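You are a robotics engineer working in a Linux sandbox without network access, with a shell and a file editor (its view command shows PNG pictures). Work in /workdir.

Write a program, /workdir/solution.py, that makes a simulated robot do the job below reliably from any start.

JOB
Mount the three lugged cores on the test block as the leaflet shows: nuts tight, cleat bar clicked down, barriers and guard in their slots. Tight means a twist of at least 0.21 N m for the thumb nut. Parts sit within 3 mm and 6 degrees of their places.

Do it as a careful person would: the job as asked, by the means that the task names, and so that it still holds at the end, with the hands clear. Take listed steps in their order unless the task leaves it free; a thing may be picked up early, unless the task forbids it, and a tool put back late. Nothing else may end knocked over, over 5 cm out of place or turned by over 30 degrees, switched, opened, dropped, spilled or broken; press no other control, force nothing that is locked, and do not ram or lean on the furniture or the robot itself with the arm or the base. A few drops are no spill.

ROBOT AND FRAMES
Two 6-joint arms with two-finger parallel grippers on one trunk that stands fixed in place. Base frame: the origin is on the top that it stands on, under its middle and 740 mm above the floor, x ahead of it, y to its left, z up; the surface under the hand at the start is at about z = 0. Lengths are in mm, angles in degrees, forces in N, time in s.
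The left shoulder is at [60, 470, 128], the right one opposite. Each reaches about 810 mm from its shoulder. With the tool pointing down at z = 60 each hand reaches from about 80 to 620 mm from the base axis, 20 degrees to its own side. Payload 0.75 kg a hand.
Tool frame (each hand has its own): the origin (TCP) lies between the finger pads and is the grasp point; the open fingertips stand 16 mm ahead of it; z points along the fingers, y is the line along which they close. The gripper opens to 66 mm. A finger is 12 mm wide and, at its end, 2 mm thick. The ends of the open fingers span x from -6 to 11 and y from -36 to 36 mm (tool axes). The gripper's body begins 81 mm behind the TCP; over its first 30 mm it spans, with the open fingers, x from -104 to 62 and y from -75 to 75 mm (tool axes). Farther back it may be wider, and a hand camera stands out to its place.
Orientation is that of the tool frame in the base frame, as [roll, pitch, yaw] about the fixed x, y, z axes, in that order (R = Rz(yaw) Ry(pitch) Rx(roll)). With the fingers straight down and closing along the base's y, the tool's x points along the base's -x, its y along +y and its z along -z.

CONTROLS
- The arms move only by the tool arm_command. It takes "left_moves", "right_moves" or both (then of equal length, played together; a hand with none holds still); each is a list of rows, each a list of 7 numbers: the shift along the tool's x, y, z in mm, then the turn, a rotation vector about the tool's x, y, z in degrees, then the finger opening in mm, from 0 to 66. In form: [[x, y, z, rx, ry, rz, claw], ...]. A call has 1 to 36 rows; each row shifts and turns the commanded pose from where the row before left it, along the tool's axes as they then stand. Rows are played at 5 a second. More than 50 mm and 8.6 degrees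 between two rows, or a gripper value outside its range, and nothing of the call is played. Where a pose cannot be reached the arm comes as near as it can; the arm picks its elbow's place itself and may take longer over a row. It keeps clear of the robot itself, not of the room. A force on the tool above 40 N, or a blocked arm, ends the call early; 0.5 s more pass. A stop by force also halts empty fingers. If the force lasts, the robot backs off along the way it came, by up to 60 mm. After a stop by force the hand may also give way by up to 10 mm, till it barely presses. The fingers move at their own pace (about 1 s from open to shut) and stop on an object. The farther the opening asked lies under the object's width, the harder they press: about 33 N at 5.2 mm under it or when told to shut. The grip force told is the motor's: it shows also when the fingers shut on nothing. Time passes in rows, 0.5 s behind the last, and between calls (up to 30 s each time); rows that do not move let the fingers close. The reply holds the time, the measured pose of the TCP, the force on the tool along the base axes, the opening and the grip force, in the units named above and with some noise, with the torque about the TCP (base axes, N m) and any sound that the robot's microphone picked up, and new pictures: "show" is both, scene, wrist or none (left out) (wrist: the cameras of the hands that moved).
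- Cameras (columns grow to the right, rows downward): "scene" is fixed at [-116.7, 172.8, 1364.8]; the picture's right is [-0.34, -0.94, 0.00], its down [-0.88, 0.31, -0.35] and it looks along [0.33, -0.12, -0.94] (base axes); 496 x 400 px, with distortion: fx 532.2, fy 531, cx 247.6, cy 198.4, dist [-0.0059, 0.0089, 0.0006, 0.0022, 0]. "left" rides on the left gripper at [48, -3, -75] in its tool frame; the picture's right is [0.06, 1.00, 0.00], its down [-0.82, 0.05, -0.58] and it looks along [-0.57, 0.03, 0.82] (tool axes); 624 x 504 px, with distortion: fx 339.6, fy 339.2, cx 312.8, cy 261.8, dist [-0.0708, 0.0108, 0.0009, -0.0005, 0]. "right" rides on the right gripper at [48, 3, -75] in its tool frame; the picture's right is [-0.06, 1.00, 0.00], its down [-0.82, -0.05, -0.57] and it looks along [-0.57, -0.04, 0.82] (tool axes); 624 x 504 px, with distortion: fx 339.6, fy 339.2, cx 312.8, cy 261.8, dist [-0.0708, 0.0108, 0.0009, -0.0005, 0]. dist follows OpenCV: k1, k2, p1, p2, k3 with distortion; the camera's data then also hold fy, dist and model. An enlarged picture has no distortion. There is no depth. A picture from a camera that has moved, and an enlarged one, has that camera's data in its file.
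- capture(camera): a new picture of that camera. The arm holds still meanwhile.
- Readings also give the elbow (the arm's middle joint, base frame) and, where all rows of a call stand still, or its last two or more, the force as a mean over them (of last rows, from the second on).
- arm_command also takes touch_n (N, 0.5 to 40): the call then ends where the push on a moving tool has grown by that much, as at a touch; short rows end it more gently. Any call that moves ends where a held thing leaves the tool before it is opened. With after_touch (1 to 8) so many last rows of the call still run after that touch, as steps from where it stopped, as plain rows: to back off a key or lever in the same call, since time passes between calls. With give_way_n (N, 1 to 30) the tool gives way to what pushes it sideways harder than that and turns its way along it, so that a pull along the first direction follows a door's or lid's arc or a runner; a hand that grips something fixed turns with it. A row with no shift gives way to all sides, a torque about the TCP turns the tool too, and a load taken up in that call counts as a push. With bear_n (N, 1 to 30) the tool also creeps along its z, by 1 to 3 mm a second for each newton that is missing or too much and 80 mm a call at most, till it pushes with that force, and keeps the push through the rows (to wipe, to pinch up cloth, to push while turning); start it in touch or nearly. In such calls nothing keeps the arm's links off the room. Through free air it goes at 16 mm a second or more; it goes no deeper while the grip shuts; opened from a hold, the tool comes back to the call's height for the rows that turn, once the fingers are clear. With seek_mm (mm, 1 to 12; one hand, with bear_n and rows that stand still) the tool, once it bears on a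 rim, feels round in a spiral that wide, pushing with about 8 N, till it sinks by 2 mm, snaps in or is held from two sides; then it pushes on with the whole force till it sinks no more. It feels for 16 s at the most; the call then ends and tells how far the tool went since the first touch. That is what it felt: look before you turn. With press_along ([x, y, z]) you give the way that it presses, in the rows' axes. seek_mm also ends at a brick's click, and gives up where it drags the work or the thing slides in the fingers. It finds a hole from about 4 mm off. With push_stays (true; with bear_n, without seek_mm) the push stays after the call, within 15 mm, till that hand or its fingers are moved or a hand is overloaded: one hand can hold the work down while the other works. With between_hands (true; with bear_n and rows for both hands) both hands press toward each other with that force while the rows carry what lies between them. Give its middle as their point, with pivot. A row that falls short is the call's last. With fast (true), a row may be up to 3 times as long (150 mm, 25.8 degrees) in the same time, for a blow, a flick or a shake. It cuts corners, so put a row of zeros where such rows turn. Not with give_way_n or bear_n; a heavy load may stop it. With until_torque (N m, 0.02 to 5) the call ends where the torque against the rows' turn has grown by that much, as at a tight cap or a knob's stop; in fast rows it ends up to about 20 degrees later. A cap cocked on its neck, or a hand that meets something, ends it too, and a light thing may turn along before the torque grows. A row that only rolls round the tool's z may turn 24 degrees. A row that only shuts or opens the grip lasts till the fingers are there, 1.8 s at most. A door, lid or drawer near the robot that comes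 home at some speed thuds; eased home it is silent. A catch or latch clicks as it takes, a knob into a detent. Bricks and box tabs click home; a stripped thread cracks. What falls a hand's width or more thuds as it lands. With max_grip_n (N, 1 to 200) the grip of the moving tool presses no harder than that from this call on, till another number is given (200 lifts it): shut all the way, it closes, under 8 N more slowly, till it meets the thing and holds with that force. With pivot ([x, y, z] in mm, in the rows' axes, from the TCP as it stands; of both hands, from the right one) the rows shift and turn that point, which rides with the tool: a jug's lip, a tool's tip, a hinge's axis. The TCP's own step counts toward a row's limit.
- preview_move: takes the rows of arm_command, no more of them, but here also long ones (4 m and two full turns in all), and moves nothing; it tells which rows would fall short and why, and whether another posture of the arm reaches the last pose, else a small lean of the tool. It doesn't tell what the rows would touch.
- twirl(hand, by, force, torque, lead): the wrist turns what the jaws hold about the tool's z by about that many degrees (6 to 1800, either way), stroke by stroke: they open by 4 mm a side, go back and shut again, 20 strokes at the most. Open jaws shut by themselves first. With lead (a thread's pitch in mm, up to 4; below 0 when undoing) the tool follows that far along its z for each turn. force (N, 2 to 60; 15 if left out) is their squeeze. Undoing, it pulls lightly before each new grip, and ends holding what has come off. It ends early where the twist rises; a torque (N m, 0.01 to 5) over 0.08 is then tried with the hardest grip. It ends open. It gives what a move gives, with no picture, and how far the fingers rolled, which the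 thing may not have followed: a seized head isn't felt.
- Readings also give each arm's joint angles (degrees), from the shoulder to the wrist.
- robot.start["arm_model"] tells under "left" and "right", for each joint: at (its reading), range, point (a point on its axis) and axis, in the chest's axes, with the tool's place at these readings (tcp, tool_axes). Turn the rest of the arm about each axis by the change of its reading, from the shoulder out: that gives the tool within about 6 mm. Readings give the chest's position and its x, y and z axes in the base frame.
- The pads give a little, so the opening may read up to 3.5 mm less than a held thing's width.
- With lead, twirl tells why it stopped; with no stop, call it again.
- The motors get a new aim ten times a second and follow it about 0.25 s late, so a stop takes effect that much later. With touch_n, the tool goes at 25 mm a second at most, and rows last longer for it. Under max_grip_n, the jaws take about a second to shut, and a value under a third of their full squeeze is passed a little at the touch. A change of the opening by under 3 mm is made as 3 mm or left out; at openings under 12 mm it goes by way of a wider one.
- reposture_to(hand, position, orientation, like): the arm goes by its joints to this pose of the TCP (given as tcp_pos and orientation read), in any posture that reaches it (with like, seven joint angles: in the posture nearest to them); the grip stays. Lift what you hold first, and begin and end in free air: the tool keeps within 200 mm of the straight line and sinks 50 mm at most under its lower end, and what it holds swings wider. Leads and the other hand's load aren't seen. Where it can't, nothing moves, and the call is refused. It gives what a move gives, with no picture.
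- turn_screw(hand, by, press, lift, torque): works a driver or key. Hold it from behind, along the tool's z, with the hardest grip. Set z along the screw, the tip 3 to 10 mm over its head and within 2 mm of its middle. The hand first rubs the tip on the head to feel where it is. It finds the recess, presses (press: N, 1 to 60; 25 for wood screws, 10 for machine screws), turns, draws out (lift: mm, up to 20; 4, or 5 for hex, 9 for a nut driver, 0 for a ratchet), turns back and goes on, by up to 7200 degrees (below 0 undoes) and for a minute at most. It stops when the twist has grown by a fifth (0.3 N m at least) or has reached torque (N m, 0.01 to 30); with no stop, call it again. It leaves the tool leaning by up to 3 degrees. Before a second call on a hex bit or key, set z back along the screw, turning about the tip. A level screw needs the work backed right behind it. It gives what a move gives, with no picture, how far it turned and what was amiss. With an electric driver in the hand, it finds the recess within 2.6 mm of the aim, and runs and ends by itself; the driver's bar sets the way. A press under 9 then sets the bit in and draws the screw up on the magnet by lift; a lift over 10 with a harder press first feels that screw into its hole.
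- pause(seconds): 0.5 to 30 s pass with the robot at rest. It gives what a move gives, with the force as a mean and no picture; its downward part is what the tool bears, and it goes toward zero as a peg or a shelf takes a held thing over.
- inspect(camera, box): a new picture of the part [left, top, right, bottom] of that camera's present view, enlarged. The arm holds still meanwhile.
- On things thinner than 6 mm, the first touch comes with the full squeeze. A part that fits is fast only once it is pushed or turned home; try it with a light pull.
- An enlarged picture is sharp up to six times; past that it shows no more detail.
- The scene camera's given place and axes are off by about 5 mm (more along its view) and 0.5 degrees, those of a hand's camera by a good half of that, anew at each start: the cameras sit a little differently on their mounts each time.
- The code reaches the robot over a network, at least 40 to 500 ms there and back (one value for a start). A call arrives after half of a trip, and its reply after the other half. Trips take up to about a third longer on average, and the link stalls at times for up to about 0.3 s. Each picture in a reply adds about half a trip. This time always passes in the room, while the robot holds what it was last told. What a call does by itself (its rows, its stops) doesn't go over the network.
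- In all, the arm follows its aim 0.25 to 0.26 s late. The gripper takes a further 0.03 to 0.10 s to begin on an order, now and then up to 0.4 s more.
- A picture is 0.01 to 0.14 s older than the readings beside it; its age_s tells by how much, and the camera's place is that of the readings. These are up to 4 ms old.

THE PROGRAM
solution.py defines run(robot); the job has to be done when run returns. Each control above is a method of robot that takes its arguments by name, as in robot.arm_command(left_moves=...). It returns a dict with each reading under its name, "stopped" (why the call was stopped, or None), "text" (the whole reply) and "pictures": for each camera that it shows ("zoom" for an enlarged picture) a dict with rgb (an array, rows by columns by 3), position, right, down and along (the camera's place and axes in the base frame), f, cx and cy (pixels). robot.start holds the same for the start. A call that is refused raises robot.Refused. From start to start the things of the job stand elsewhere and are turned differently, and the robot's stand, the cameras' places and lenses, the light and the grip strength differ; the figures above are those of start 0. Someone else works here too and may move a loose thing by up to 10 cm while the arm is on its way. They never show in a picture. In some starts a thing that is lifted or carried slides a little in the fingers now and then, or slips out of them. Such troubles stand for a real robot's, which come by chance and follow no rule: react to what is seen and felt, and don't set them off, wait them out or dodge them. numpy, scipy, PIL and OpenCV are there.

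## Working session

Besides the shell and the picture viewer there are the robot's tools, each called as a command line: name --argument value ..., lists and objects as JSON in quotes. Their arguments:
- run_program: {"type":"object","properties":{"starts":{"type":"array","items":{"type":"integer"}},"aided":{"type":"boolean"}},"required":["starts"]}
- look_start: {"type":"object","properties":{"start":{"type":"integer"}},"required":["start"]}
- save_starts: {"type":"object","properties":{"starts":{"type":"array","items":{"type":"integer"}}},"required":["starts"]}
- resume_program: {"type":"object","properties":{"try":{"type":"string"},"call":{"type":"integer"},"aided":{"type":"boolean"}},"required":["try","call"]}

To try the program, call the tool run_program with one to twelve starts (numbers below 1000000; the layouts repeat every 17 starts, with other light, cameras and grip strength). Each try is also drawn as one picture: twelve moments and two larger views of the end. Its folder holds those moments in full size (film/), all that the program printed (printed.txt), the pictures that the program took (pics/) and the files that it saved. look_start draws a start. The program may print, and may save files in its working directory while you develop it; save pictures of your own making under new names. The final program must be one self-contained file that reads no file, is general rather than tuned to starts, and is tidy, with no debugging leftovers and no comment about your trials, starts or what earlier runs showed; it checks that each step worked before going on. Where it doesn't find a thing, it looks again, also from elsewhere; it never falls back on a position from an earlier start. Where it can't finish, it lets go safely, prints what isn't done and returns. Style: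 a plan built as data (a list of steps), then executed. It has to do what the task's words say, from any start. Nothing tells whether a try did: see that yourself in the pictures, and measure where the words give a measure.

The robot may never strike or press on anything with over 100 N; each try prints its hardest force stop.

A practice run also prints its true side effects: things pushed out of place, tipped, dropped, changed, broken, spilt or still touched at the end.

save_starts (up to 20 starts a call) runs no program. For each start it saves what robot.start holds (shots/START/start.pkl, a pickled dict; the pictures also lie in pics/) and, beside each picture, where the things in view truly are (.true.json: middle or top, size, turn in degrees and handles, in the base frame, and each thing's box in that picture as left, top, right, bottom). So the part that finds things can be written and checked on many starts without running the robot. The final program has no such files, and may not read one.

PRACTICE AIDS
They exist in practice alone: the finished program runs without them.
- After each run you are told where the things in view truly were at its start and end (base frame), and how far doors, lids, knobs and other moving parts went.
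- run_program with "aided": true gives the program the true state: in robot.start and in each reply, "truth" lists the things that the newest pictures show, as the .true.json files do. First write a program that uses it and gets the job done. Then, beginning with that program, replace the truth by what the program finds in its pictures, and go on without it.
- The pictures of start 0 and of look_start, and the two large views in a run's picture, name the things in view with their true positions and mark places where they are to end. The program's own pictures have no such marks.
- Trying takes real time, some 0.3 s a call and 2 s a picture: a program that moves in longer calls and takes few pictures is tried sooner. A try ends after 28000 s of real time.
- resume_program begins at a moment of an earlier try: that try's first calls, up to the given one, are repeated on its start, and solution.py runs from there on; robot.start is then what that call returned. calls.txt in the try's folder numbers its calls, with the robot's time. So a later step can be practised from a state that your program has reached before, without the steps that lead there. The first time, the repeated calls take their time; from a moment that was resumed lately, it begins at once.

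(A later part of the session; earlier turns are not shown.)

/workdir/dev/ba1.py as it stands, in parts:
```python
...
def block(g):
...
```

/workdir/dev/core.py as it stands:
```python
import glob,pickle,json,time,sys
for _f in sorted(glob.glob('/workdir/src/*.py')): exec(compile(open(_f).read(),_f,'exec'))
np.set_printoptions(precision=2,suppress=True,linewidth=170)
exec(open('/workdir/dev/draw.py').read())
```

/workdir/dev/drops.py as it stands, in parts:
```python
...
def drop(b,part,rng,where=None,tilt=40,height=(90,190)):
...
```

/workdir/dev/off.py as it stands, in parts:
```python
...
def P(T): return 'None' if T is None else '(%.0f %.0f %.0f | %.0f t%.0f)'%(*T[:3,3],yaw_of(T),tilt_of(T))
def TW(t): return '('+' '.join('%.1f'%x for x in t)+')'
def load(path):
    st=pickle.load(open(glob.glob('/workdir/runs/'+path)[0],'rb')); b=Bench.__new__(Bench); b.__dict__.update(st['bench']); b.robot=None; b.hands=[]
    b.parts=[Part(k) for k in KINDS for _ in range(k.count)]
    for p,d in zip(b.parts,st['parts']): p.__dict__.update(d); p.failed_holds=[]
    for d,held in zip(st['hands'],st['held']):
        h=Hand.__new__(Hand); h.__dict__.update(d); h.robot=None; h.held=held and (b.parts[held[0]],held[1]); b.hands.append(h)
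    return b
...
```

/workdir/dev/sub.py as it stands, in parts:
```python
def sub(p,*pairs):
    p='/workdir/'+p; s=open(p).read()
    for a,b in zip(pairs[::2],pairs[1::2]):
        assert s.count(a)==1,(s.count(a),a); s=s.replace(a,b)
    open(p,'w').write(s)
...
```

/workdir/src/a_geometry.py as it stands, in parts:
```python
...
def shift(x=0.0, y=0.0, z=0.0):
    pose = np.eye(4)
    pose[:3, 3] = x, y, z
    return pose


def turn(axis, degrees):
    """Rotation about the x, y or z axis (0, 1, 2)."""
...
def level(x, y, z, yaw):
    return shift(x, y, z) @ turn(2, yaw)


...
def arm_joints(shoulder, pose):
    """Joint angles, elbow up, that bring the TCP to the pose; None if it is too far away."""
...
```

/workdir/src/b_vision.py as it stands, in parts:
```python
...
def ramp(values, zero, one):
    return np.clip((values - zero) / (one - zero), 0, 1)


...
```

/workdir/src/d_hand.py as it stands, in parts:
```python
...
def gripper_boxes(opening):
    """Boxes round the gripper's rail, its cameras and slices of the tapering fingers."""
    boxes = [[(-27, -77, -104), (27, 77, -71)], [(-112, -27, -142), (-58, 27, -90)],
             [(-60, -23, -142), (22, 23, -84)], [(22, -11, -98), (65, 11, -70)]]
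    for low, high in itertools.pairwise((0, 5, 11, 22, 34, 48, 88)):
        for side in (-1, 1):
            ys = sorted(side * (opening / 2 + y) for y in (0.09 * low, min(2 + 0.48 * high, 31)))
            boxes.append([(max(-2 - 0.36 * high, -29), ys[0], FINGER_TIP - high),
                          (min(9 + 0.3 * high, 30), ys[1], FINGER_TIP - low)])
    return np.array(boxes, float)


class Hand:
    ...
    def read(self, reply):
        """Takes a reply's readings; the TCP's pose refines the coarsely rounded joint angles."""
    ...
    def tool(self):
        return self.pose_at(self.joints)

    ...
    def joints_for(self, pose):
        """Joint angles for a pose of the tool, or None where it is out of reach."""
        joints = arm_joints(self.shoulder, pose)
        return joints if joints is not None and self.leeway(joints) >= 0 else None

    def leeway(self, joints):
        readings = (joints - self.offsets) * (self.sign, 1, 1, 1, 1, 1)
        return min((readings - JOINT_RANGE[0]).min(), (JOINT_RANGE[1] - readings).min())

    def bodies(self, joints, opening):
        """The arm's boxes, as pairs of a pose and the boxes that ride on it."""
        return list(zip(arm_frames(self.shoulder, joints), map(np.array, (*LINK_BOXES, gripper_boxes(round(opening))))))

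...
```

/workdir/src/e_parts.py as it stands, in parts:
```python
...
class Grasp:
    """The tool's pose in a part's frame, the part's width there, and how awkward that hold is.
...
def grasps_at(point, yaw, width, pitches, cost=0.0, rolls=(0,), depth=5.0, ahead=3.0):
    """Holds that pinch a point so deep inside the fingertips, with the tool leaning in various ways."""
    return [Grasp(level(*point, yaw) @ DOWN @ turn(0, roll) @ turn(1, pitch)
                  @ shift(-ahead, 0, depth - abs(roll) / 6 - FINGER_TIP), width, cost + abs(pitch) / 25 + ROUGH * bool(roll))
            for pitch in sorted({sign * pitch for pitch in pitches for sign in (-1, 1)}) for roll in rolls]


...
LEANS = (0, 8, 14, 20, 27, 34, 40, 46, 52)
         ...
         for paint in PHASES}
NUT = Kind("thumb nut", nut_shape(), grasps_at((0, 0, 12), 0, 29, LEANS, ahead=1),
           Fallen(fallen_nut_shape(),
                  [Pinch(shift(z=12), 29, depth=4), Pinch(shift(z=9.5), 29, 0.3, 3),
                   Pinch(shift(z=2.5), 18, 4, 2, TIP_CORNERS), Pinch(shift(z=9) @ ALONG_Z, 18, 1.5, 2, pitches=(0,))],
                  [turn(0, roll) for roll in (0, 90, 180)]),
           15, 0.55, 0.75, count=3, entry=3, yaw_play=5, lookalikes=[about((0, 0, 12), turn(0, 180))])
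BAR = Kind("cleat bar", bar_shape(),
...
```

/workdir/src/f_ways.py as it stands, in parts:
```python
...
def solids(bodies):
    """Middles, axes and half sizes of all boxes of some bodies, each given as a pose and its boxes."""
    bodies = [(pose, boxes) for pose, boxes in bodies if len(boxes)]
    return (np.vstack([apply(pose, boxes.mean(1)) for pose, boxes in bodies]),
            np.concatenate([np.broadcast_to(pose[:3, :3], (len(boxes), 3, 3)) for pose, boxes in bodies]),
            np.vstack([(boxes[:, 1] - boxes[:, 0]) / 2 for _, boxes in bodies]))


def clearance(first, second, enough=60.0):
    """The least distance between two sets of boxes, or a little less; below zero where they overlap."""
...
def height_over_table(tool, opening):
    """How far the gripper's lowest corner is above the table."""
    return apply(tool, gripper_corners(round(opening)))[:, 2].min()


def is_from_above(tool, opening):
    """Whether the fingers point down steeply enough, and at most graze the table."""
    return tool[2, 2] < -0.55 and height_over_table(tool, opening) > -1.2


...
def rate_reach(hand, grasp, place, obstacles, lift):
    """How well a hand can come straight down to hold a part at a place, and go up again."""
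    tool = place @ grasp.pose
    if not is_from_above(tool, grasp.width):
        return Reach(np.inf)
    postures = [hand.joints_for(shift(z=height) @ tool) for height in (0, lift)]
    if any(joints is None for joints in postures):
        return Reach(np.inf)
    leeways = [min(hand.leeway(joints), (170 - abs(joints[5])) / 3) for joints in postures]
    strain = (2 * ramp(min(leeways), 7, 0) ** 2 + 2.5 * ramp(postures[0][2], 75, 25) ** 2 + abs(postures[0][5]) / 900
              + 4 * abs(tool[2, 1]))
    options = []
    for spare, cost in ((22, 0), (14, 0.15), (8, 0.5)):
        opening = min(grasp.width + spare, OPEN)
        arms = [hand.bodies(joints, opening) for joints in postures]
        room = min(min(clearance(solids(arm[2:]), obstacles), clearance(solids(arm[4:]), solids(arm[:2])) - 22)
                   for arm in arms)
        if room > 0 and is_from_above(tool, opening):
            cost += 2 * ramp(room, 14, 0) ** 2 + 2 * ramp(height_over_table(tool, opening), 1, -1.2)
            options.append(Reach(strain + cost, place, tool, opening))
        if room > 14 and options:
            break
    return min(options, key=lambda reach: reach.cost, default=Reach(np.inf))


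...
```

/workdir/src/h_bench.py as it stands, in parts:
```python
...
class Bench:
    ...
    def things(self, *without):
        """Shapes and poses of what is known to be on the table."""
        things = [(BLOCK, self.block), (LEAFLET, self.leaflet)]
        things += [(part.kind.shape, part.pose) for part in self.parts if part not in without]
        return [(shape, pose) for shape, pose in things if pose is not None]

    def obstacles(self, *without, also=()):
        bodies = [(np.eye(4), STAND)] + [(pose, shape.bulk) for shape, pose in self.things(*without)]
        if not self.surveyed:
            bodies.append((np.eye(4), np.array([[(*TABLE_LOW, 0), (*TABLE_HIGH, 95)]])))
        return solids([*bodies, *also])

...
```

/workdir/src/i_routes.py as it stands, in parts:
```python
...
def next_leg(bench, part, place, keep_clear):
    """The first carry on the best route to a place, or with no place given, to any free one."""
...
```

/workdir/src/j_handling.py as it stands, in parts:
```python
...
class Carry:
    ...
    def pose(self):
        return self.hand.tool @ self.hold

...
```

```bash
cd /workdir; cat dev/harness.py; echo ------; cat dev/slips.py; echo ------; cat dev/plan.py; echo -----; cat dev/off.py; echo ----; cat dev/build.py; cat dev/sub.py; nproc
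```

```text
"""dev harness: logs, overlays, checkpoints"""
import glob,pickle,json,time,sys,os,traceback
for _f in sorted(glob.glob('/workdir/src/*.py')): exec(compile(open(_f).read(),_f,'exec'))
np.set_printoptions(precision=2,suppress=True,linewidth=170)
exec(open('/workdir/dev/draw.py').read())
LOG=open('log.txt','w',buffering=1); os.makedirs('p',exist_ok=True)
class Rec:
    def __init__(s,robot): s._r=robot; s.start=robot.start; s.Refused=robot.Refused; s.n=0; s.t=0; s.truth=robot.start.get('truth'); s.npic=0
    def __getattr__(s,k):
        if k.startswith('__'): raise AttributeError(k)
        def f(**kw):
            r=getattr(s._r,k)(**kw); s.n+=1; s.t=r.get('time_s',s.t); s.truth=r.get('truth') or s.truth
            if k!='capture': CALLS.append((s.n,k,kw,{a:b for a,b in r.items() if a not in('pictures','truth')}))
            if k!='capture':
                side='left' if 'left_moves' in kw or kw.get('hand')=='left' else 'right'
                odd=[l for l in r['text'].split('\n') if not any(l.startswith(a) for a in ('time_s','left_','right_','chest')) and 'joints allow' not in l and 'stops so far' not in l]
                opt={a:b for a,b in kw.items() if not a.endswith('_moves') and a!='show'}
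                if VERBOSE or odd and odd!=[''] or r.get('stopped'): log(f'  {k}',side,r.get(side+'_tcp_pos') if r.get('stopped') else '',opt or '',len(kw.get(side+'_moves',[])),'STOP '+str(r['stopped']) if r.get('stopped') else '',' | '.join(odd)[:400],'F',r.get(side+'_ft_force'),'T',r.get(side+'_torque'),'w',r.get(side+'_grip_width'))
            return r
        return f
VERBOSE=False; CALLS=[]
REC=None
def log(*a): print(f'[{REC.n} {REC.t:.0f}]',*a,file=LOG)
def P(T): 
    return 'None' if T is None else '(%.1f %.1f %.1f | %.1f t%.1f)'%(*T[:3,3],yaw_of(T),tilt_of(T))
def TW(t): return '('+' '.join('%.1f'%x for x in t)+')'
def name_of(shape):
    for k in KINDS:
        if k.shape is shape: return k.name
        if k.fallen and k.fallen.shape is shape: return k.name+'*'
    return 'block' if shape is BLOCK else 'fingers'
FITS=[]; LASTFIT=[None]
_fit_shape=fit_shape
def fit_shape(shape,pictures,guess,prior,reaches=(8,5,3,2),others=(),start=None):
    f=_fit_shape(shape,pictures,guess,prior,reaches,others,start)
    pic=pictures[-1]; LASTFIT[0]=f
    if not hasattr(pic,'n'): pic.n=REC.n
    if len(pictures)==1 or 0: FITS.append((pic.n,name_of(shape),guess,f.pose,f.seen,f.met,[(name_of(s) if s is not LEAFLET else None,p) for s,p in others]))
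    return f
_picture=Hand.picture
def picture(self,data):
    p=_picture(self,data); p.n=REC.n; os.makedirs('p',exist_ok=True)
    pickle.dump(dict(jpg=cv2.imencode('.png',np.asarray(data['rgb'],np.uint8))[1],data={k:v for k,v in data.items() if k!='rgb'},pose=p.pose,hidden=cv2.imencode('.png',p.hidden)[1],table=p.table,tool=self.tool,side=self.side,width=self.width,truth=REC.truth),open(f'p/{p.n}.pkl','wb'))
    return p
Hand.picture=picture
def wrap_log(cls,name,after=None,before=None):
    old=getattr(cls,name)
    def f(*a,**k):
        if before: before(*a,**k)
        try: r=old(*a,**k)
        except Trouble as e:
            if not getattr(e,'logged',0): log('TROUBLE in',name,':',e); e.logged=1
            raise
        if after: after(r,*a,**k)
        return r
    setattr(cls,name,f)
def start(robot):
    global REC
    REC=Rec(robot); return REC
def finish(): pickle.dump(FITS,open('fits.pkl','wb'))
wrap_log(Calibration,'add',lambda r,c,h,p,f,of_block=True: log('cal',h.side,f.met,f.seen,TW(between(c.block,f.pose)) if of_block else TW(to_twist(f.pose))))
wrap_log(Bench,'calibrate',lambda r,b,g: log('calibrated',r,P(b.block),'from',P(g),*[TW(h.offsets) for h in b.hands]))
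wrap_log(Bench,'spot',lambda r,b,part,p,g,radius=30: log('spot',part.kind.name,P(g),'->',P(r),[(f[5],f[4]) for f in FITS if f[0]==p.n and f[1]==part.kind.name]))
def _sv(p,b):
    p.n=REC.n; pickle.dump((p.image.astype(np.uint8),{k:v for k,v in p.__dict__.items() if k!='image'},b.block,b.leaflet,REC.truth),open(f'p/s{p.n}.pkl','wb'))
wrap_log(Bench,'overview',_sv)
wrap_log(Bench,'move')
wrap_log(Carry,'pick_up',before=lambda c: log('PICK',c.kind.name,c.hand.side,'grasp',TW(to_twist(c.grasp.pose)),'cost %.1f %.1f'%(c.leg.pick.cost,c.leg.drop.cost),'open',c.leg.pick.opening,c.leg.drop.opening,P(c.leg.pick.place),'->',P(c.leg.drop.place),'' if c.leg.last else 'RELAY'))
wrap_log(Carry,'sight_part',lambda r,c,place,reaches: log(' part',TW(between(place,FITS[-1][3])),FITS[-1][5],FITS[-1][4]))
def _hl(r,c,p,**k):
    if c.edge_on: return
    fs=[f for f in FITS[-80:] if f[0]==p.n and f[1].strip('*')==c.kind.name]; b=max(fs,key=lambda f:f[5]**2/max(f[4],1)); log(' hold',TW(to_twist(c.hand.held[1]@c.grasp.pose)),fs[0][5],fs[0][4],*(('slid',b[5],b[4]) if len(fs)>1 else ()),'w',c.hand.width)
wrap_log(Carry,'sight_hold',_hl)
wrap_log(Carry,'sight_both',lambda r,c: log('   block',TW(between(c.bench.block,FITS[-1][3])) if c.on_block is not None else '',FITS[-1][5],FITS[-1][4],'part off',TW(between(c.place,c.pose))))
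def _as(r,c):
    fs=[f for f in FITS[-80:] if f[0]==FITS[-1][0]]; ps=[f for f in fs if f[1]!='block']; b=max(ps,key=lambda f:f[5]**2/max(f[4],1))
    log(' ASIDE bias',TW(to_twist(c.bias)),ps[0][5],ps[0][4],*(('slid',b[5],b[4]) if len(ps)>1 else ()),fs[0][1],TW(between(c.bench.block,fs[0][3])),fs[0][5],fs[0][4],'pic',FITS[-1][0])
wrap_log(Carry,'sight_from_aside',_as)
wrap_log(Carry,'go_in',lambda r,c,e: log(' GO_IN',r,TW(between(c.place,c.pose)),'F',c.hand.reply[c.hand.side+'_ft_force']))
N0=[0]
wrap_log(Hand,'settle',before=lambda *a,**k: N0.__setitem__(0,REC.n),after=lambda r,h,pose,point=NONE,**k: log(' settled',REC.n-N0[0],'el %.0f'%h.joints[2],TW(apply(h.tool,point)-apply(pose,point)),TW(between(pose,h.tool)[3:])))
wrap_log(Hand,'lower_to',lambda r,h,z,**k: log(' lowered %.1f'%(h.tool[2,3]-z),r,'F',h.reply[h.side+'_ft_force']))
def save_state(b,name):
    hs=b.hands; rb=b.robot
    st=dict(hands=[{k:v for k,v in h.__dict__.items() if k not in('robot','held','reply')} for h in hs],held=[h.held and (b.parts.index(h.held[0]),h.held[1]) for h in hs],bench={k:v for k,v in b.__dict__.items() if k not in('robot','hands','parts','calm_scene')},calm=b.calm_scene and dict(image=b.calm_scene.image.astype(np.uint8),table=b.calm_scene.table),parts=[{k:v for k,v in p.__dict__.items() if k not in('kind','failed_holds')} for p in b.parts],n=REC.n)
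    pickle.dump(st,open(f'state_{name}.pkl','wb')); log('STATE',name)
def load_state(robot,path):
    st=pickle.load(open(glob.glob('/workdir/runs/'+path)[0],'rb')); b=Bench.__new__(Bench); b.__dict__.update(st['bench']); b.robot=robot; b.hands=[]; b.calm_scene=None
    if st.get('calm'): b.calm_scene=Picture.__new__(Picture); b.calm_scene.__dict__.update(st['calm'])
    b.parts=[Part(k) for k in KINDS for _ in range(k.count)]
    for p,d in zip(b.parts,st['parts']): p.__dict__.update(d); p.failed_holds=[]
    for d,held in zip(st['hands'],st['held']):
        h=Hand.__new__(Hand); h.__dict__.update(d); h.robot=robot; h.held=held and (b.parts[held[0]],held[1]); b.hands.append(h)
    REC.n=st['n']; return b
MOVES=[]
_follow=Hand.follow
def follow(self,path,*a,**o):
    q0,s0=self.joints,self.drag; r=_follow(self,path,*a,**o)
    if len(path): MOVES.append((REC.n,self.side,q0,s0,np.array(path),self.joints,self.drag,r,sys._getframe(1).f_code.co_name,sys._getframe(2).f_code.co_name,self.reply[self.side+'_ft_force']))
    return r
Hand.follow=follow
def finish(): pickle.dump(FITS,open('fits.pkl','wb')); pickle.dump(MOVES,open('moves.pkl','wb')); pickle.dump(({a:b for a,b in REC.start.items() if a not in('pictures','truth')},CALLS),open('calls.pkl','wb'))
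def wrap_fn(name,after=None,before=None):
    old=globals()[name]
    def f(*a,**k):
        if before: before(*a,**k)
        try: r=old(*a,**k)
        except Trouble as e:
            if not getattr(e,'logged',0): log('TROUBLE in',name,':',e); e.logged=1
            raise
        if after: after(r,*a,**k)
        return r
    globals()[name]=f
wrap_fn('mount',before=lambda b,step: log('STEP',step.name))
wrap_fn('carry_out',before=lambda b,step: save_state(b,str([s is step for s in PLAN].index(True))))
wrap_fn('check',lambda r,b,h,part,ob: log(' CHECK',part.kind.name,TW(between(b.block@ob,part.kind.nearest_turn(part.pose,b.block@ob))),FITS[-1][5],FITS[-1][4]))
wrap_log(Tightening,'run',before=lambda t: log('TIGHTEN',t.hand.side,TW(to_twist(t.grasp.pose)),t.middle,t.sweep,'h %.1f'%t.height))
TWISTS=[]
wrap_log(Tightening,'swing',lambda r,t,a,b,o,**k: TWISTS.append('%.2f'%t.hand.twist) if o==0 else None)
wrap_log(Tightening,'draw_tight',lambda r,t: (log(' tight',r,'h %.1f fr %.2f'%(t.height,np.median(t.frictions)),*TWISTS),TWISTS.clear()),before=lambda t: TWISTS.append('|'))
wrap_log(Hand,'press',lambda r,h,n,**k: log(' pressed',n,P(h.tool),h.reply[h.side+'_ft_force']))
def truth_near(kind,pose):
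    ts=REC.truth or []; ts=ts.get('things',[]) if isinstance(ts,dict) else ts
    ts=[t for t in ts if kind.name.split()[-1] in t['name'] and 'centre' in t]
    if not ts or pose is None: return 'truth',[(t['centre'],t.get('tilt')) for t in ts]
    t=min(ts,key=lambda t:np.linalg.norm(np.array(t['centre'])-apply(pose,kind.middle))); return 'truth',t['centre'],t.get('tilt'),TW(apply(pose,kind.middle))
def _fa(r,shape,pics,starts,alikes,others):
    for p in pics: FITS.append((p.n,name_of(shape),r.pose,r.pose,r.seen,r.met,[(name_of(s) if s is not LEAFLET else None,q) for s,q in others]))
    log(' anyhow',name_of(shape),[p.n for p in pics],len(starts),P(r.pose),r.met,r.seen)
wrap_fn('fit_anyhow',_fa)
wrap_log(Bench,'find_fallen',lambda r,b,part,point,tries=2: log('FALLEN',part.kind.name,TW(point),'->',P(part.pose),part.fallen,truth_near(part.kind,part.pose)))
_run=run
def run(robot,state=None):
    global PLAN
    robot=start(robot)
    try:
        if state:
            b=load_state(robot,state)
            for step in PLAN[int(state.split('_')[-1][:-4]):]: carry_out(b,step)
        else: _run(robot)
    except Trouble as e: log('END',e)
    except Exception: log(traceback.format_exc()); raise
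    finally: log('FINISHED'); finish()
------
"""experiment: the real job, with a forced slip in the chosen steps"""
SLIP=[None]; RNG=[None]; CHOSEN=[range(10)]; SPAN=[(10,48)]
_play=Hand.play
def play(self,rows,**o):
    if self.held and SLIP[0] is not None and not o and self.opening==0:
        if SLIP[0]<len(rows):
            k=SLIP[0]; SLIP[0]=None; w=min(self.width+8,66); part=self.held[0]
            rs=[[*map(float,r),0.] for r in rows[:k]]+[[*map(float,r),w] for r in rows[k:k+3]]+[[0]*6+[w]]*2
            self.read(self.robot.arm_command(**{f'{self.side}_moves':rs[:36]},show='none')); log('DROP',part.kind.name,P(self.tool@self.held[1]))
            self.read(self.robot.arm_command(**{f'{self.side}_moves':[[0]*6+[w]]*3},show='none'))
            self.held=None; self.opening=w; raise Trouble(f"the {part.kind.name} slipped out of the fingers")
        SLIP[0]-=len(rows)
    return _play(self,rows,**o)
Hand.play=play
def _arm(b,step):
    i=[s is step for s in PLAN].index(True); seed=int(abs(b.block[0,3])*1000)%100000
    SLIP[0]=int(np.random.default_rng(seed+i).integers(*SPAN[0])) if i in CHOSEN[0] else None
wrap_fn('carry_out',before=_arm)
wrap_fn('bring',before=lambda b,part,place,k=(): save_state(b,f'b{REC.n}') if part.fallen else None)
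------
"""plan.py LAYOUTS [seed=N] : offline planning of the whole job (parts teleport)"""
exec(open('/workdir/dev/off.py').read())
BL=pickle.load(open('/workdir/dev/blocks.pkl','rb'))
NAMES={'lugged core':None,'phase barrier':BARRIER,'terminal guard':GUARD,'thumb nut':NUT,'cleat bar':BAR,'slotted plywood holder':HOLDER}
def layout(i):
    have=[d for d in sorted(glob.glob('/workdir/runs/0*_start*/state_0.pkl')) if int(d.split('start')[1].split('/')[0])%17==i and d>'/workdir/runs/033']
    b=load((have[-1] if have else '/workdir/runs/034_start9/state_0.pkl').split('runs/')[1])
    if not have: b.block=level(*BL[i][:2,3],0,-90)
    t=json.load(open(f'/workdir/shots/{i}/pics/000_scene.true.json'))['things']; cores=list(CORES.values()); free=list(b.parts)
    for p in b.parts: p.pose=None; p.mounted=False
    for x in t:
        if x['name']=='leaflet':
            if not have: b.leaflet=level(*x['centre'][:2],0,x['yaw'])
            continue
        k=NAMES[x['name']] or cores.pop(0); p=next(p for p in free if p.kind is k); free.remove(p)
        p.pose=level(*x['centre'][:2],12 if k is BARRIER else 0,x['yaw'])
    b.surveyed=True
    for h in b.hands: h.readings=h.joints_for(shift(270,490*h.sign,270)@DOWN)-h.offsets; h.width=66
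    return b
OUT=[]; LEGS=[]
def teleport(b,h,tool):
    for hand,T in ((b.other(h),shift(270,-490*h.sign,270)@DOWN),(h,tool)):
        o=b.other(hand); g=hand.joints_for(T)
        if np.allclose(g,hand.joints): continue
        find_way(hand,g,b.obstacles(also=o.bodies(o.joints,o.width))); hand.readings=g-hand.offsets
def gname(g):
    z=g.pose[:3,2]; return '%.0f'%np.degrees(np.arccos(-z[2]))+('r' if abs(g.pose[2,1])>.05 else '')
def fake_run(c):
    l=c.leg; h=c.hand; b=c.bench; LEGS.append((c.kind.name,l))
    OUT.append('%s%s:%s%s(%.1f)'%('' if c.kind is STEP[0].kind else c.kind.name[:3]+'!',h.side[0].upper(),gname(l.grasp),'' if l.last else '>',l.cost))
    h.width=66; teleport(b,h,shift(z=getattr(l.pick,'lift',LIFT))@l.pick.tool); h.held=(c.part,inverse(l.grasp.pose)); c.part.pose=None; h.width=l.grasp.width
    try: teleport(b,h,shift(z=getattr(l.drop,'lift',LIFT))@l.drop.tool)
    finally: h.held=None; c.part.pose=l.drop.place; h.width=66
Carry.run=fake_run
def fake_t(t): OUT.append('T%s:%s/%d'%(t.hand.side[0].upper(),gname(t.grasp),t.sweep)); t.nut.pose=t.seat
Tightening.run=fake_t
def check(*a): pass
Bench.take_stock=lambda b,k: None
STEP=[None]
def jostle(b,kind,rng):
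    ps=[p for p in b.movable() if p.kind is kind]
    if not ps: return
    p=ps[rng.integers(len(ps))]
    for _ in range(50):
        a=rng.uniform(0,6.28); T=shift(*rng.uniform(40,100)*np.array([np.cos(a),np.sin(a)]))@p.pose@turn(2,rng.uniform(-25,25))
        if T[0,3]>-20 and clearance(solids([(T,p.kind.shape.bulk)]),b.obstacles(p))>8: p.pose=T; OUT.append('~'+P(T)); return
def job(i,seed=None):
    b=layout(i); OUT.clear(); t0=time.time(); rng=np.random.default_rng([i,seed or 0]); when=rng.integers(10) if seed else -1
    for n,step in enumerate(PLAN):
        STEP[0]=step; OUT.append('|')
        if n==when: jostle(b,step.kind,rng)
        try: mount(b,step)
        except Trouble as e: OUT.append('<<'+str(e)+'>>'); break
    return '%d%s %.0fs '%(i,'/%d'%seed if seed else '',time.time()-t0)+' '.join(OUT).replace('| ','|')
def job2(a): return job(*a)
if __name__=='__main__':
    from multiprocessing import Pool
    opt=dict(a.split('=') for a in sys.argv if '=' in a); ls=[int(a) for a in sys.argv[1:] if '=' not in a] or range(17)
    seeds=[int(s) for s in opt['seed'].split(',')] if 'seed' in opt else [None]
    with Pool() as p:
        for l in p.imap(job2,[(i,s) for s in seeds for i in ls],1):
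            if 'bad' not in opt or '<<' in l: print(l[:420],flush=True)
-----
"""offline bench from a state file"""
exec(open('/workdir/dev/core.py').read())
def P(T): return 'None' if T is None else '(%.0f %.0f %.0f | %.0f t%.0f)'%(*T[:3,3],yaw_of(T),tilt_of(T))
def TW(t): return '('+' '.join('%.1f'%x for x in t)+')'
def load(path):
    st=pickle.load(open(glob.glob('/workdir/runs/'+path)[0],'rb')); b=Bench.__new__(Bench); b.__dict__.update(st['bench']); b.robot=None; b.hands=[]
    b.parts=[Part(k) for k in KINDS for _ in range(k.count)]
    for p,d in zip(b.parts,st['parts']): p.__dict__.update(d); p.failed_holds=[]
    for d,held in zip(st['hands'],st['held']):
        h=Hand.__new__(Hand); h.__dict__.update(d); h.robot=None; h.held=held and (b.parts[held[0]],held[1]); b.hands.append(h)
    return b
def why(hand,grasp,place,obstacles,lift=None):
    lift=LIFT if lift is None else lift
    tool=place@grasp.pose
    ps=[arm_joints(hand.shoulder,shift(z=h)@tool) for h in (0,lift)]
    if any(j is None for j in ps): return 'far'
    for k,j in enumerate(ps):
        if hand.leeway(j)<0:
            r=(j-hand.offsets)*(hand.sign,1,1,1,1,1); lw=np.minimum(r-JOINT_RANGE[0],JOINT_RANGE[1]-r)
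            return 'joint%d@%d'%(lw.argmin(),k)
    if height_over_table(tool,grasp.width)<1: return 'table'
    op=min(grasp.width+8,OPEN); arms=[hand.bodies(j,op) for j in ps]
    if min(clearance(solids(a[2:]),obstacles) for a in arms)<=0: return 'obst'
    if min(clearance(solids(a[4:]),solids(a[:2]))-22 for a in arms)<=0: return 'self'
    if height_over_table(tool,op)<=.5: return 'table2'
    return 'ok'
----
"""build.py [dev]: writes solution.py"""
import glob,sys
if 'dev' in sys.argv:
    open('/workdir/solution.py','w').write("exec(open('/workdir/dev/harness.py').read())\n")
else:
    text='\n\n\n'.join(open(f).read().strip('\n') for f in sorted(glob.glob('/workdir/src/*.py')))+'\n'
    text='\n'.join(l.rstrip() for l in text.split('\n'))
    while '\n\n\n\n' in text: text=text.replace('\n\n\n\n','\n\n\n')
    open('/workdir/solution.py','w').write(text); compile(text,'solution.py','exec'); print(len(text.split('\n')),'lines')
def sub(p,*pairs):
    p='/workdir/'+p; s=open(p).read()
    for a,b in zip(pairs[::2],pairs[1::2]):
        assert s.count(a)==1,(s.count(a),a); s=s.replace(a,b)
    open(p,'w').write(s)
def cut(p,a,b,new):
    p='/workdir/'+p; s=open(p).read(); assert s.count(a)==1,(s.count(a),a); i=s.index(a); j=s.index(b,i+1) if b else len(s)
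    open(p,'w').write(s[:i]+new+s[j:])
2
```

View /workdir/v/a.png

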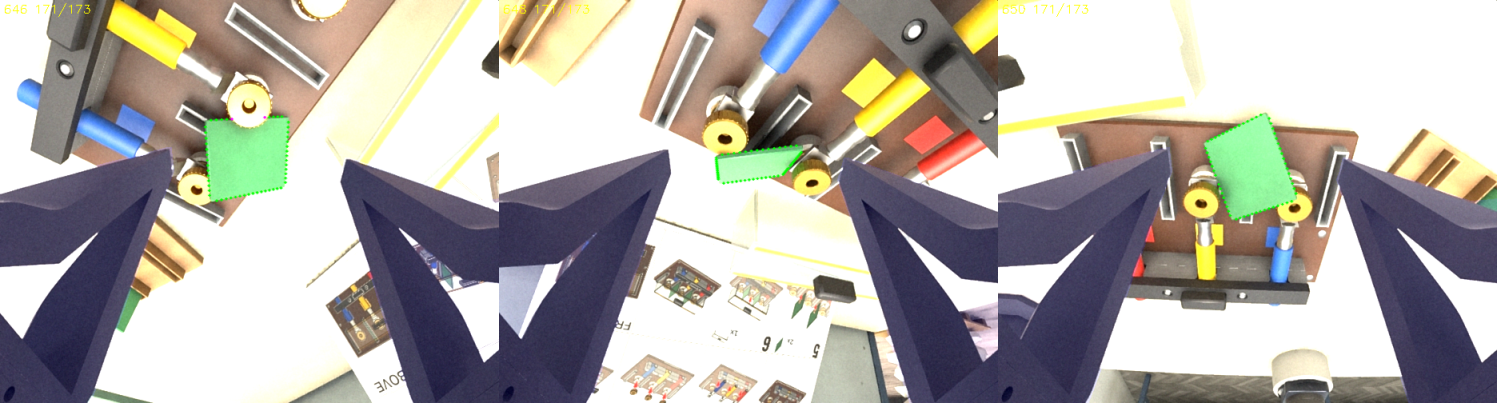

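```bash
cd /workdir; cp -r src dev/src_042; cat > dev/t19.py <<'E'
exec(open('/workdir/dev/off.py').read())
import collections
b=load('041_start10/state_3.pkl')
for p in b.parts: print(p.kind.name,P(p.pose),p.mounted)
print('block',P(b.block),'leaflet',P(b.leaflet))
for p in b.parts:
    if p.kind is NUT and not p.mounted:
        obs=b.obstacles(p)
        for h in b.hands:
            res=[]
            for lean in range(0,56,2):
                for g in grasps_at((0,0,12),0,29,(lean,),ahead=1):
                    for yaw in range(0,360,3):
                        pl=level(*p.pose[:2,3],0,yaw)
                        r=rate_reach(h,g,pl,obs,LIFT)
                        if r.cost<np.inf:
                            j=h.joints_for(r.tool); arms=h.bodies(j,r.opening)
                            res.append((round(r.cost,1),lean*int(np.sign(g.pose[0,2]+1e-9)),yaw,round(clearance(solids(arms[2:]),obs),1),round(h.leeway(j),1)))
            res.sort(); print(P(p.pose),h.side,len(res),res[:12])
E
OMP_NUM_THREADS=1 python3 dev/t19.py | cut -c1-600
```

```text
guard (411 198 -0 | 72 t0) False
holder (282 -331 1 | 95 t1) False
barrier (284 -360 12 | 95 t0) False
barrier (279 -301 13 | 95 t0) False
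cleat bar (390 -499 2 | 134 t1) False
red core (211 -24 32 | -90 t0) True
yellow core (210 -99 32 | -90 t0) True
blue core (211 -174 32 | -90 t0) True
thumb nut (37 -331 -1 | -1 t0) False
thumb nut (14 -116 -1 | -4 t0) False
thumb nut (81 -45 -1 | 3 t0) False
block (228 -100 0 | -90 t0) leaflet (538 -194 0 | -84 t0)
(37 -331 -1 | -1 t0) left 0 []
(37 -331 -1 | -1 t0) right 94 [(np.float64(2.1), 46, 231, np.float64(9.1), np.float64(1.5)), (np.float64(2.1), 48, 231, np.float64(10.5), np.float64(1.9)), (np.float64(2.2), 44, 231, np.float64(7.7), np.float64(1.0)), (np.float64(2.2), 48, 228, np.float64(8.0), np.float64(3.5)), (np.float64(2.2), 48, 234, np.float64(12.0), np.float64(0.3)), (np.float64(2.2), 50, 228, np.float64(9.4), np.float64(3.0)), (np.float64(2.2), 50, 231, np.float64(11.0), np.float64(2.3)), (np.float64(2.2), 50, 234, np.float64(10.0), np.float64(0.7)), (np.float64(2.2), 52, 228, np.float64(10.1), np.float64(2.5)), (np.fl
(14 -116 -1 | -4 t0) left 0 []
(14 -116 -1 | -4 t0) right 97 [(np.float64(0.7), 54, 135, np.float64(12.8), np.float64(3.5)), (np.float64(0.7), 54, 138, np.float64(8.6), np.float64(4.4)), (np.float64(0.8), 46, 168, np.float64(10.2), np.float64(3.4)), (np.float64(0.8), 48, 168, np.float64(8.6), np.float64(4.2)), (np.float64(0.9), 46, 171, np.float64(12.0), np.float64(3.2)), (np.float64(0.9), 48, 165, np.float64(7.2), np.float64(4.3)), (np.float64(0.9), 48, 171, np.float64(8.0), np.float64(4.0)), (np.float64(1.0), 48, 174, np.float64(8.6), np.float64(3.8)), (np.float64(1.0), 52, 135, np.float64(12.8), np.float64(2.6)), (np.flo
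(81 -45 -1 | 3 t0) left 5 [(np.float64(3.9), 30, 195, np.float64(0.1), np.float64(0.2)), (np.float64(4.0), 30, 198, np.float64(0.1), np.float64(0.2)), (np.float64(4.0), 30, 201, np.float64(0.1), np.float64(0.1)), (np.float64(4.1), 30, 192, np.float64(0.1), np.float64(0.2)), (np.float64(4.2), 30, 189, np.float64(0.0), np.float64(0.2))]
(81 -45 -1 | 3 t0) right 18 [(np.float64(3.3), 28, 195, np.float64(3.5), np.float64(0.3)), (np.float64(3.4), -24, 0, np.float64(2.2), np.float64(0.1)), (np.float64(3.4), 26, 180, np.float64(1.2), np.float64(0.7)), (np.float64(3.4), 28, 192, np.float64(2.3), np.float64(0.6)), (np.float64(3.5), -26, 0, np.float64(0.2), np.float64(1.0)), (np.float64(3.5), -24, 357, np.float64(1.6), np.float64(0.3)), (np.float64(3.5), 30, 189, np.float64(0.0), np.float64(1.6)), (np.float64(3.6), -26, 12, np.float64(2.3), np.float64(0.1)), (np.float64(3.6), 28, 189, np.float64(2.0), np.float64(0.9)), (np.float64(3.
```

```bash
cd /workdir; ls shots/10/pics; cat shots/10/pics/000_scene.json | head -40; python3 - <<'E'
from PIL import Image
im=Image.open('/workdir/shots/10/pics/000_scene.png'); im.resize((im.width*2,im.height*2),Image.LANCZOS).save('/workdir/v/b.png')
E
```

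```text
000_left.json
000_left.png
000_left.true.json
000_right.json
000_right.png
000_right.true.json
000_scene.json
000_scene.png
000_scene.true.json
{"position": [-531.1, 628.5, 1083.5], "right": [-0.7078, -0.7064, 0.0], "down": [-0.4951, 0.4961, -0.7133], "along": [0.5038, -0.5049, -0.7009], "f": 532.2, "cx": 247.6, "cy": 198.4, "fy": 531.0, "dist": [-0.0059, 0.0089, 0.0006, 0.0022, 0], "model": "radial", "age_s": 0.045}
```

View /workdir/v/b.png

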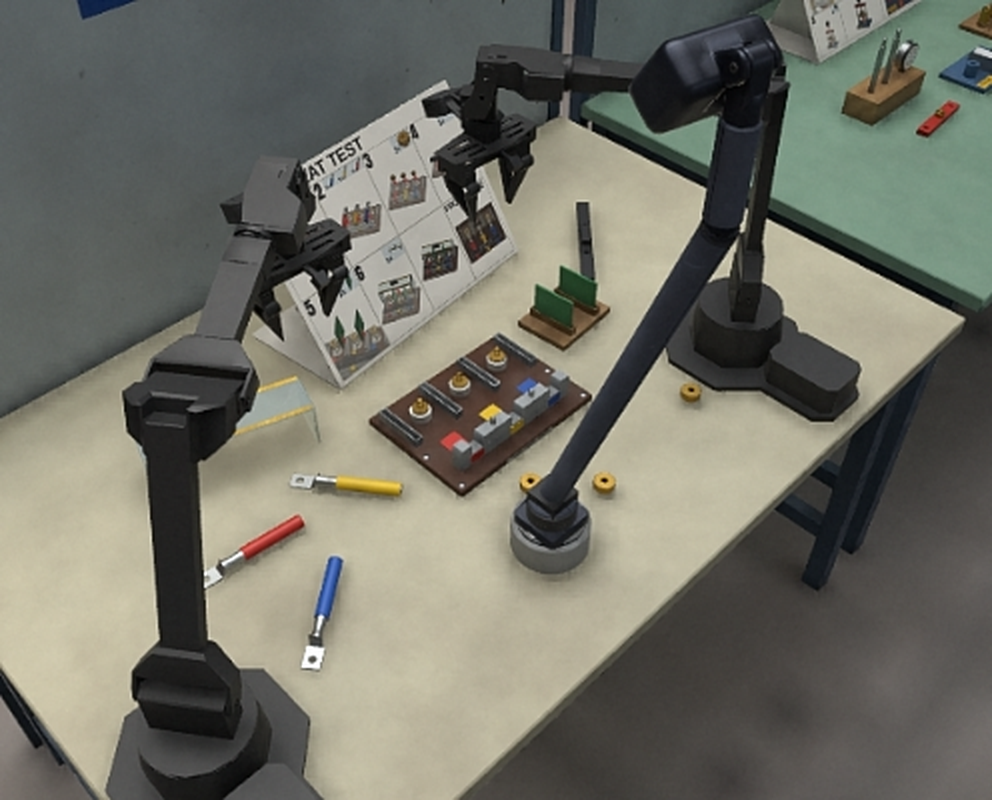

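```bash
cd /workdir; cat > dev/t19.py <<'E'
exec(open('/workdir/dev/off.py').read())
b=load('041_start10/state_3.pkl')
p=[p for p in b.parts if p.kind is NUT][2]
h=b.hands[1]
for lean,yaw in ((24,0),(28,0),(34,0),(40,0),(24,-20),(34,-30),(40,-40),(46,-50),(-28,195),(-34,195),(-34,180),(-40,160),(-46,140),(-40,220)):
  for s in (1,-1):
    g=Grasp(level(0,0,12,0)@DOWN@turn(1,s*lean)@shift(-1,0,5-FINGER_TIP),29,0)
    pl=level(*p.pose[:2,3],0,yaw); tool=pl@g.pose
    j=arm_joints(h.shoulder,tool)
    if j is None or h.leeway(j)<-6: continue
    arms=h.bodies(j,37); out=[]
    for name,ob in [('stand',solids([(np.eye(4),STAND)]))]+[('block' if sh is BLOCK else 'core',solids([(pose,sh.bulk)])) for sh,pose in b.things(p) if sh is BLOCK or any(sh is k.shape for k in CORES.values())]:
        cs=[(clearance(solids([(a[0],a[1][k:k+1])]),ob),i,k) for i,a in enumerate(arms) if i>=2 for k in range(len(a[1]))]
        c=min(cs); 
        if c[0]<20: out.append('%s %.1f link%d box%d'%(name,*c))
    print(s*lean,yaw,'z',TW(tool[:3,2]*100),'x',TW(tool[:3,0]*100),'leeway %.1f'%h.leeway(j),TW(j),out)
E
OMP_NUM_THREADS=1 python3 dev/t19.py | cut -c1-260
```

```text
24 0 z (-40.7 0.0 -91.4) x (-91.4 0.0 40.7) leeway 0.1 (75.7 26.6 96.8 25.7 65.2 63.0) ['block 13.3 link5 box2', 'core 3.0 link5 box15', 'core 2.2 link5 box14']
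28 0 z (-46.9 0.0 -88.3) x (-88.3 0.0 46.9) leeway 1.8 (74.1 27.8 96.2 29.3 67.2 59.8) ['block 9.1 link5 box2', 'core -2.0 link5 box1', 'core -1.7 link5 box14']
34 0 z (-55.9 0.0 -82.9) x (-82.9 0.0 55.9) leeway 4.1 (71.7 29.9 95.1 34.3 70.6 55.6) ['block 3.5 link5 box2', 'core -14.3 link5 box1', 'core -4.5 link5 box14']
40 0 z (-64.3 0.0 -76.6) x (-76.6 0.0 64.3) leeway 6.2 (69.6 32.3 93.9 38.8 74.3 51.9) ['block -5.7 link5 box1', 'core -14.3 link5 box1', 'core -4.5 link5 box14']
24 -20 z (-38.2 13.9 -91.4) x (-85.8 31.2 40.7) leeway 0.4 (75.4 22.0 104.7 29.7 54.7 77.7) ['block 8.4 link5 box15', 'core -9.2 link5 box15', 'core 8.9 link5 box1']
34 -30 z (-48.4 28.0 -82.9) x (-71.8 41.5 55.9) leeway 4.6 (71.2 20.9 111.1 45.3 50.5 70.8) ['stand 18.6 link5 box8', 'block -10.5 link5 box1', 'core -11.9 link5 box15', 'core -16.9 link5 box1', 'core 6.8 link5 box1']
40 -40 z (-49.2 41.3 -76.6) x (-58.7 49.2 64.3) leeway 6.3 (69.5 19.1 117.8 58.8 45.1 65.4) ['stand 15.2 link5 box8', 'block -24.7 link5 box1', 'core -5.6 link5 box15', 'core -12.0 link5 box1', 'core -19.6 link5 box1']
46 -50 z (-46.2 55.1 -69.5) x (-44.7 53.2 71.9) leeway 7.0 (68.8 17.6 124.9 76.9 40.3 55.4) ['stand 12.3 link5 box8', 'block -35.4 link5 box1', 'core -1.6 link5 box0', 'core -15.2 link5 box2', 'core -41.8 link5 box1']
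-28 195 z (-45.3 -12.2 -88.3) x (85.3 22.9 -46.9) leeway 0.3 (75.5 31.5 89.5 25.0 75.2 -129.4) ['stand 12.9 link5 box1', 'block 3.5 link5 box3', 'core 3.5 link5 box3', 'core 7.3 link5 box15']
-34 195 z (-54.0 -14.5 -82.9) x (80.1 21.5 -55.9) leeway 2.3 (73.5 34.2 87.1 29.0 79.6 -132.1) ['block -5.2 link5 box3', 'core -6.6 link5 box3', 'core 7.3 link5 box15']
-34 180 z (-55.9 0.0 -82.9) x (82.9 -0.0 -55.9) leeway 3.9 (71.9 29.7 95.2 34.3 70.6 -124.2) ['block -4.7 link5 box3', 'core -6.3 link5 box14', 'core -4.5 link5 box15']
-40 160 z (-60.4 22.0 -76.6) x (72.0 -26.2 -64.3) leeway 7.2 (68.6 25.4 106.3 47.8 60.1 -120.6) ['block -16.1 link5 box3', 'core -19.3 link5 box14', 'core -5.9 link5 box3', 'core 19.7 link5 box0']
-46 140 z (-55.1 46.2 -69.5) x (53.2 -44.7 -71.9) leeway 8.5 (67.3 20.5 119.2 67.4 48.1 -123.9) ['stand 19.2 link5 box9', 'block -21.2 link5 box3', 'core -5.6 link5 box14', 'core -23.6 link5 box3']
-40 220 z (-49.2 -41.3 -76.6) x (58.7 49.2 -64.3) leeway -0.5 (76.3 44.7 69.9 22.6 98.7 -147.0) ['stand 8.1 link5 box14', 'block -7.5 link5 box15', 'core -15.9 link5 box15', 'core 10.8 link5 box0']
```

```bash
cd /workdir; python3 - <<'E'
exec(open('/workdir/dev/sub.py').read())
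sub('src/d_hand.py','(0, 5, 11, 22, 34, 48, 88)','(0, 5, 11, 22, 34, 48, 61, 74, 88)')
sub('src/e_parts.py','grasps_at((0, 0, 12), 0, 29, LEANS, ahead=1)','grasps_at((0, 0, 12), 0, 29, (0, 8, 14, 20, 24, 27, 30, 34, 40, 46, 52), ahead=1)',
 '           15, 0.55, 0.75, count=3','           10, 0.55, 0.75, count=3')
sub('src/f_ways.py','''        if room > 0 and is_from_above(tool, opening):
            cost += 2 * ramp(room, 14, 0) ** 2 + 2 * ramp(height_over_table(tool, opening), 1, -1.2)
''','''        if room > -2 and is_from_above(tool, opening):
            cost += 2 * ramp(room, 14, 0) ** 2 + 6 * ramp(room, 0, -2) + 2 * ramp(height_over_table(tool, opening), 1, -1.2)
''')
E
cat > dev/t19.py <<'E'
exec(open('/workdir/dev/off.py').read())
b=load('041_start10/state_3.pkl')
for p in b.parts:
    if p.kind is NUT:
        t=time.time(); l=next_leg(b,p,b.block@PLAN[3].place@shift(z=7),()); h=l.hand
        j=h.joints_for(l.pick.tool)
        print(P(p.pose),h.side,'%.1f %.1f'%(l.pick.cost,l.drop.cost),l.last,TW(l.pick.tool[:3,2]*100),'room %.1f'%clearance(solids(h.bodies(j,l.pick.opening)[2:]),b.obstacles(p)),'lee %.1f'%h.leeway(j),l.pick.opening,'%.1fs'%(time.time()-t))
E
OMP_NUM_THREADS=1 python3 dev/t19.py | cut -c1-260
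```

```text
(37 -331 -1 | -1 t0) right 3.0 1.2 True (-47.2 -54.3 -69.5) room 8.9 lee 2.5 43 2.8s
(14 -116 -1 | -4 t0) right 1.8 1.2 True (-69.8 17.2 -69.5) room 9.8 lee 3.4 51 2.5s
(81 -45 -1 | 3 t0) right 3.9 0.7 True (-44.3 -10.1 -89.1) room 5.1 lee 0.2 37 2.9s
```

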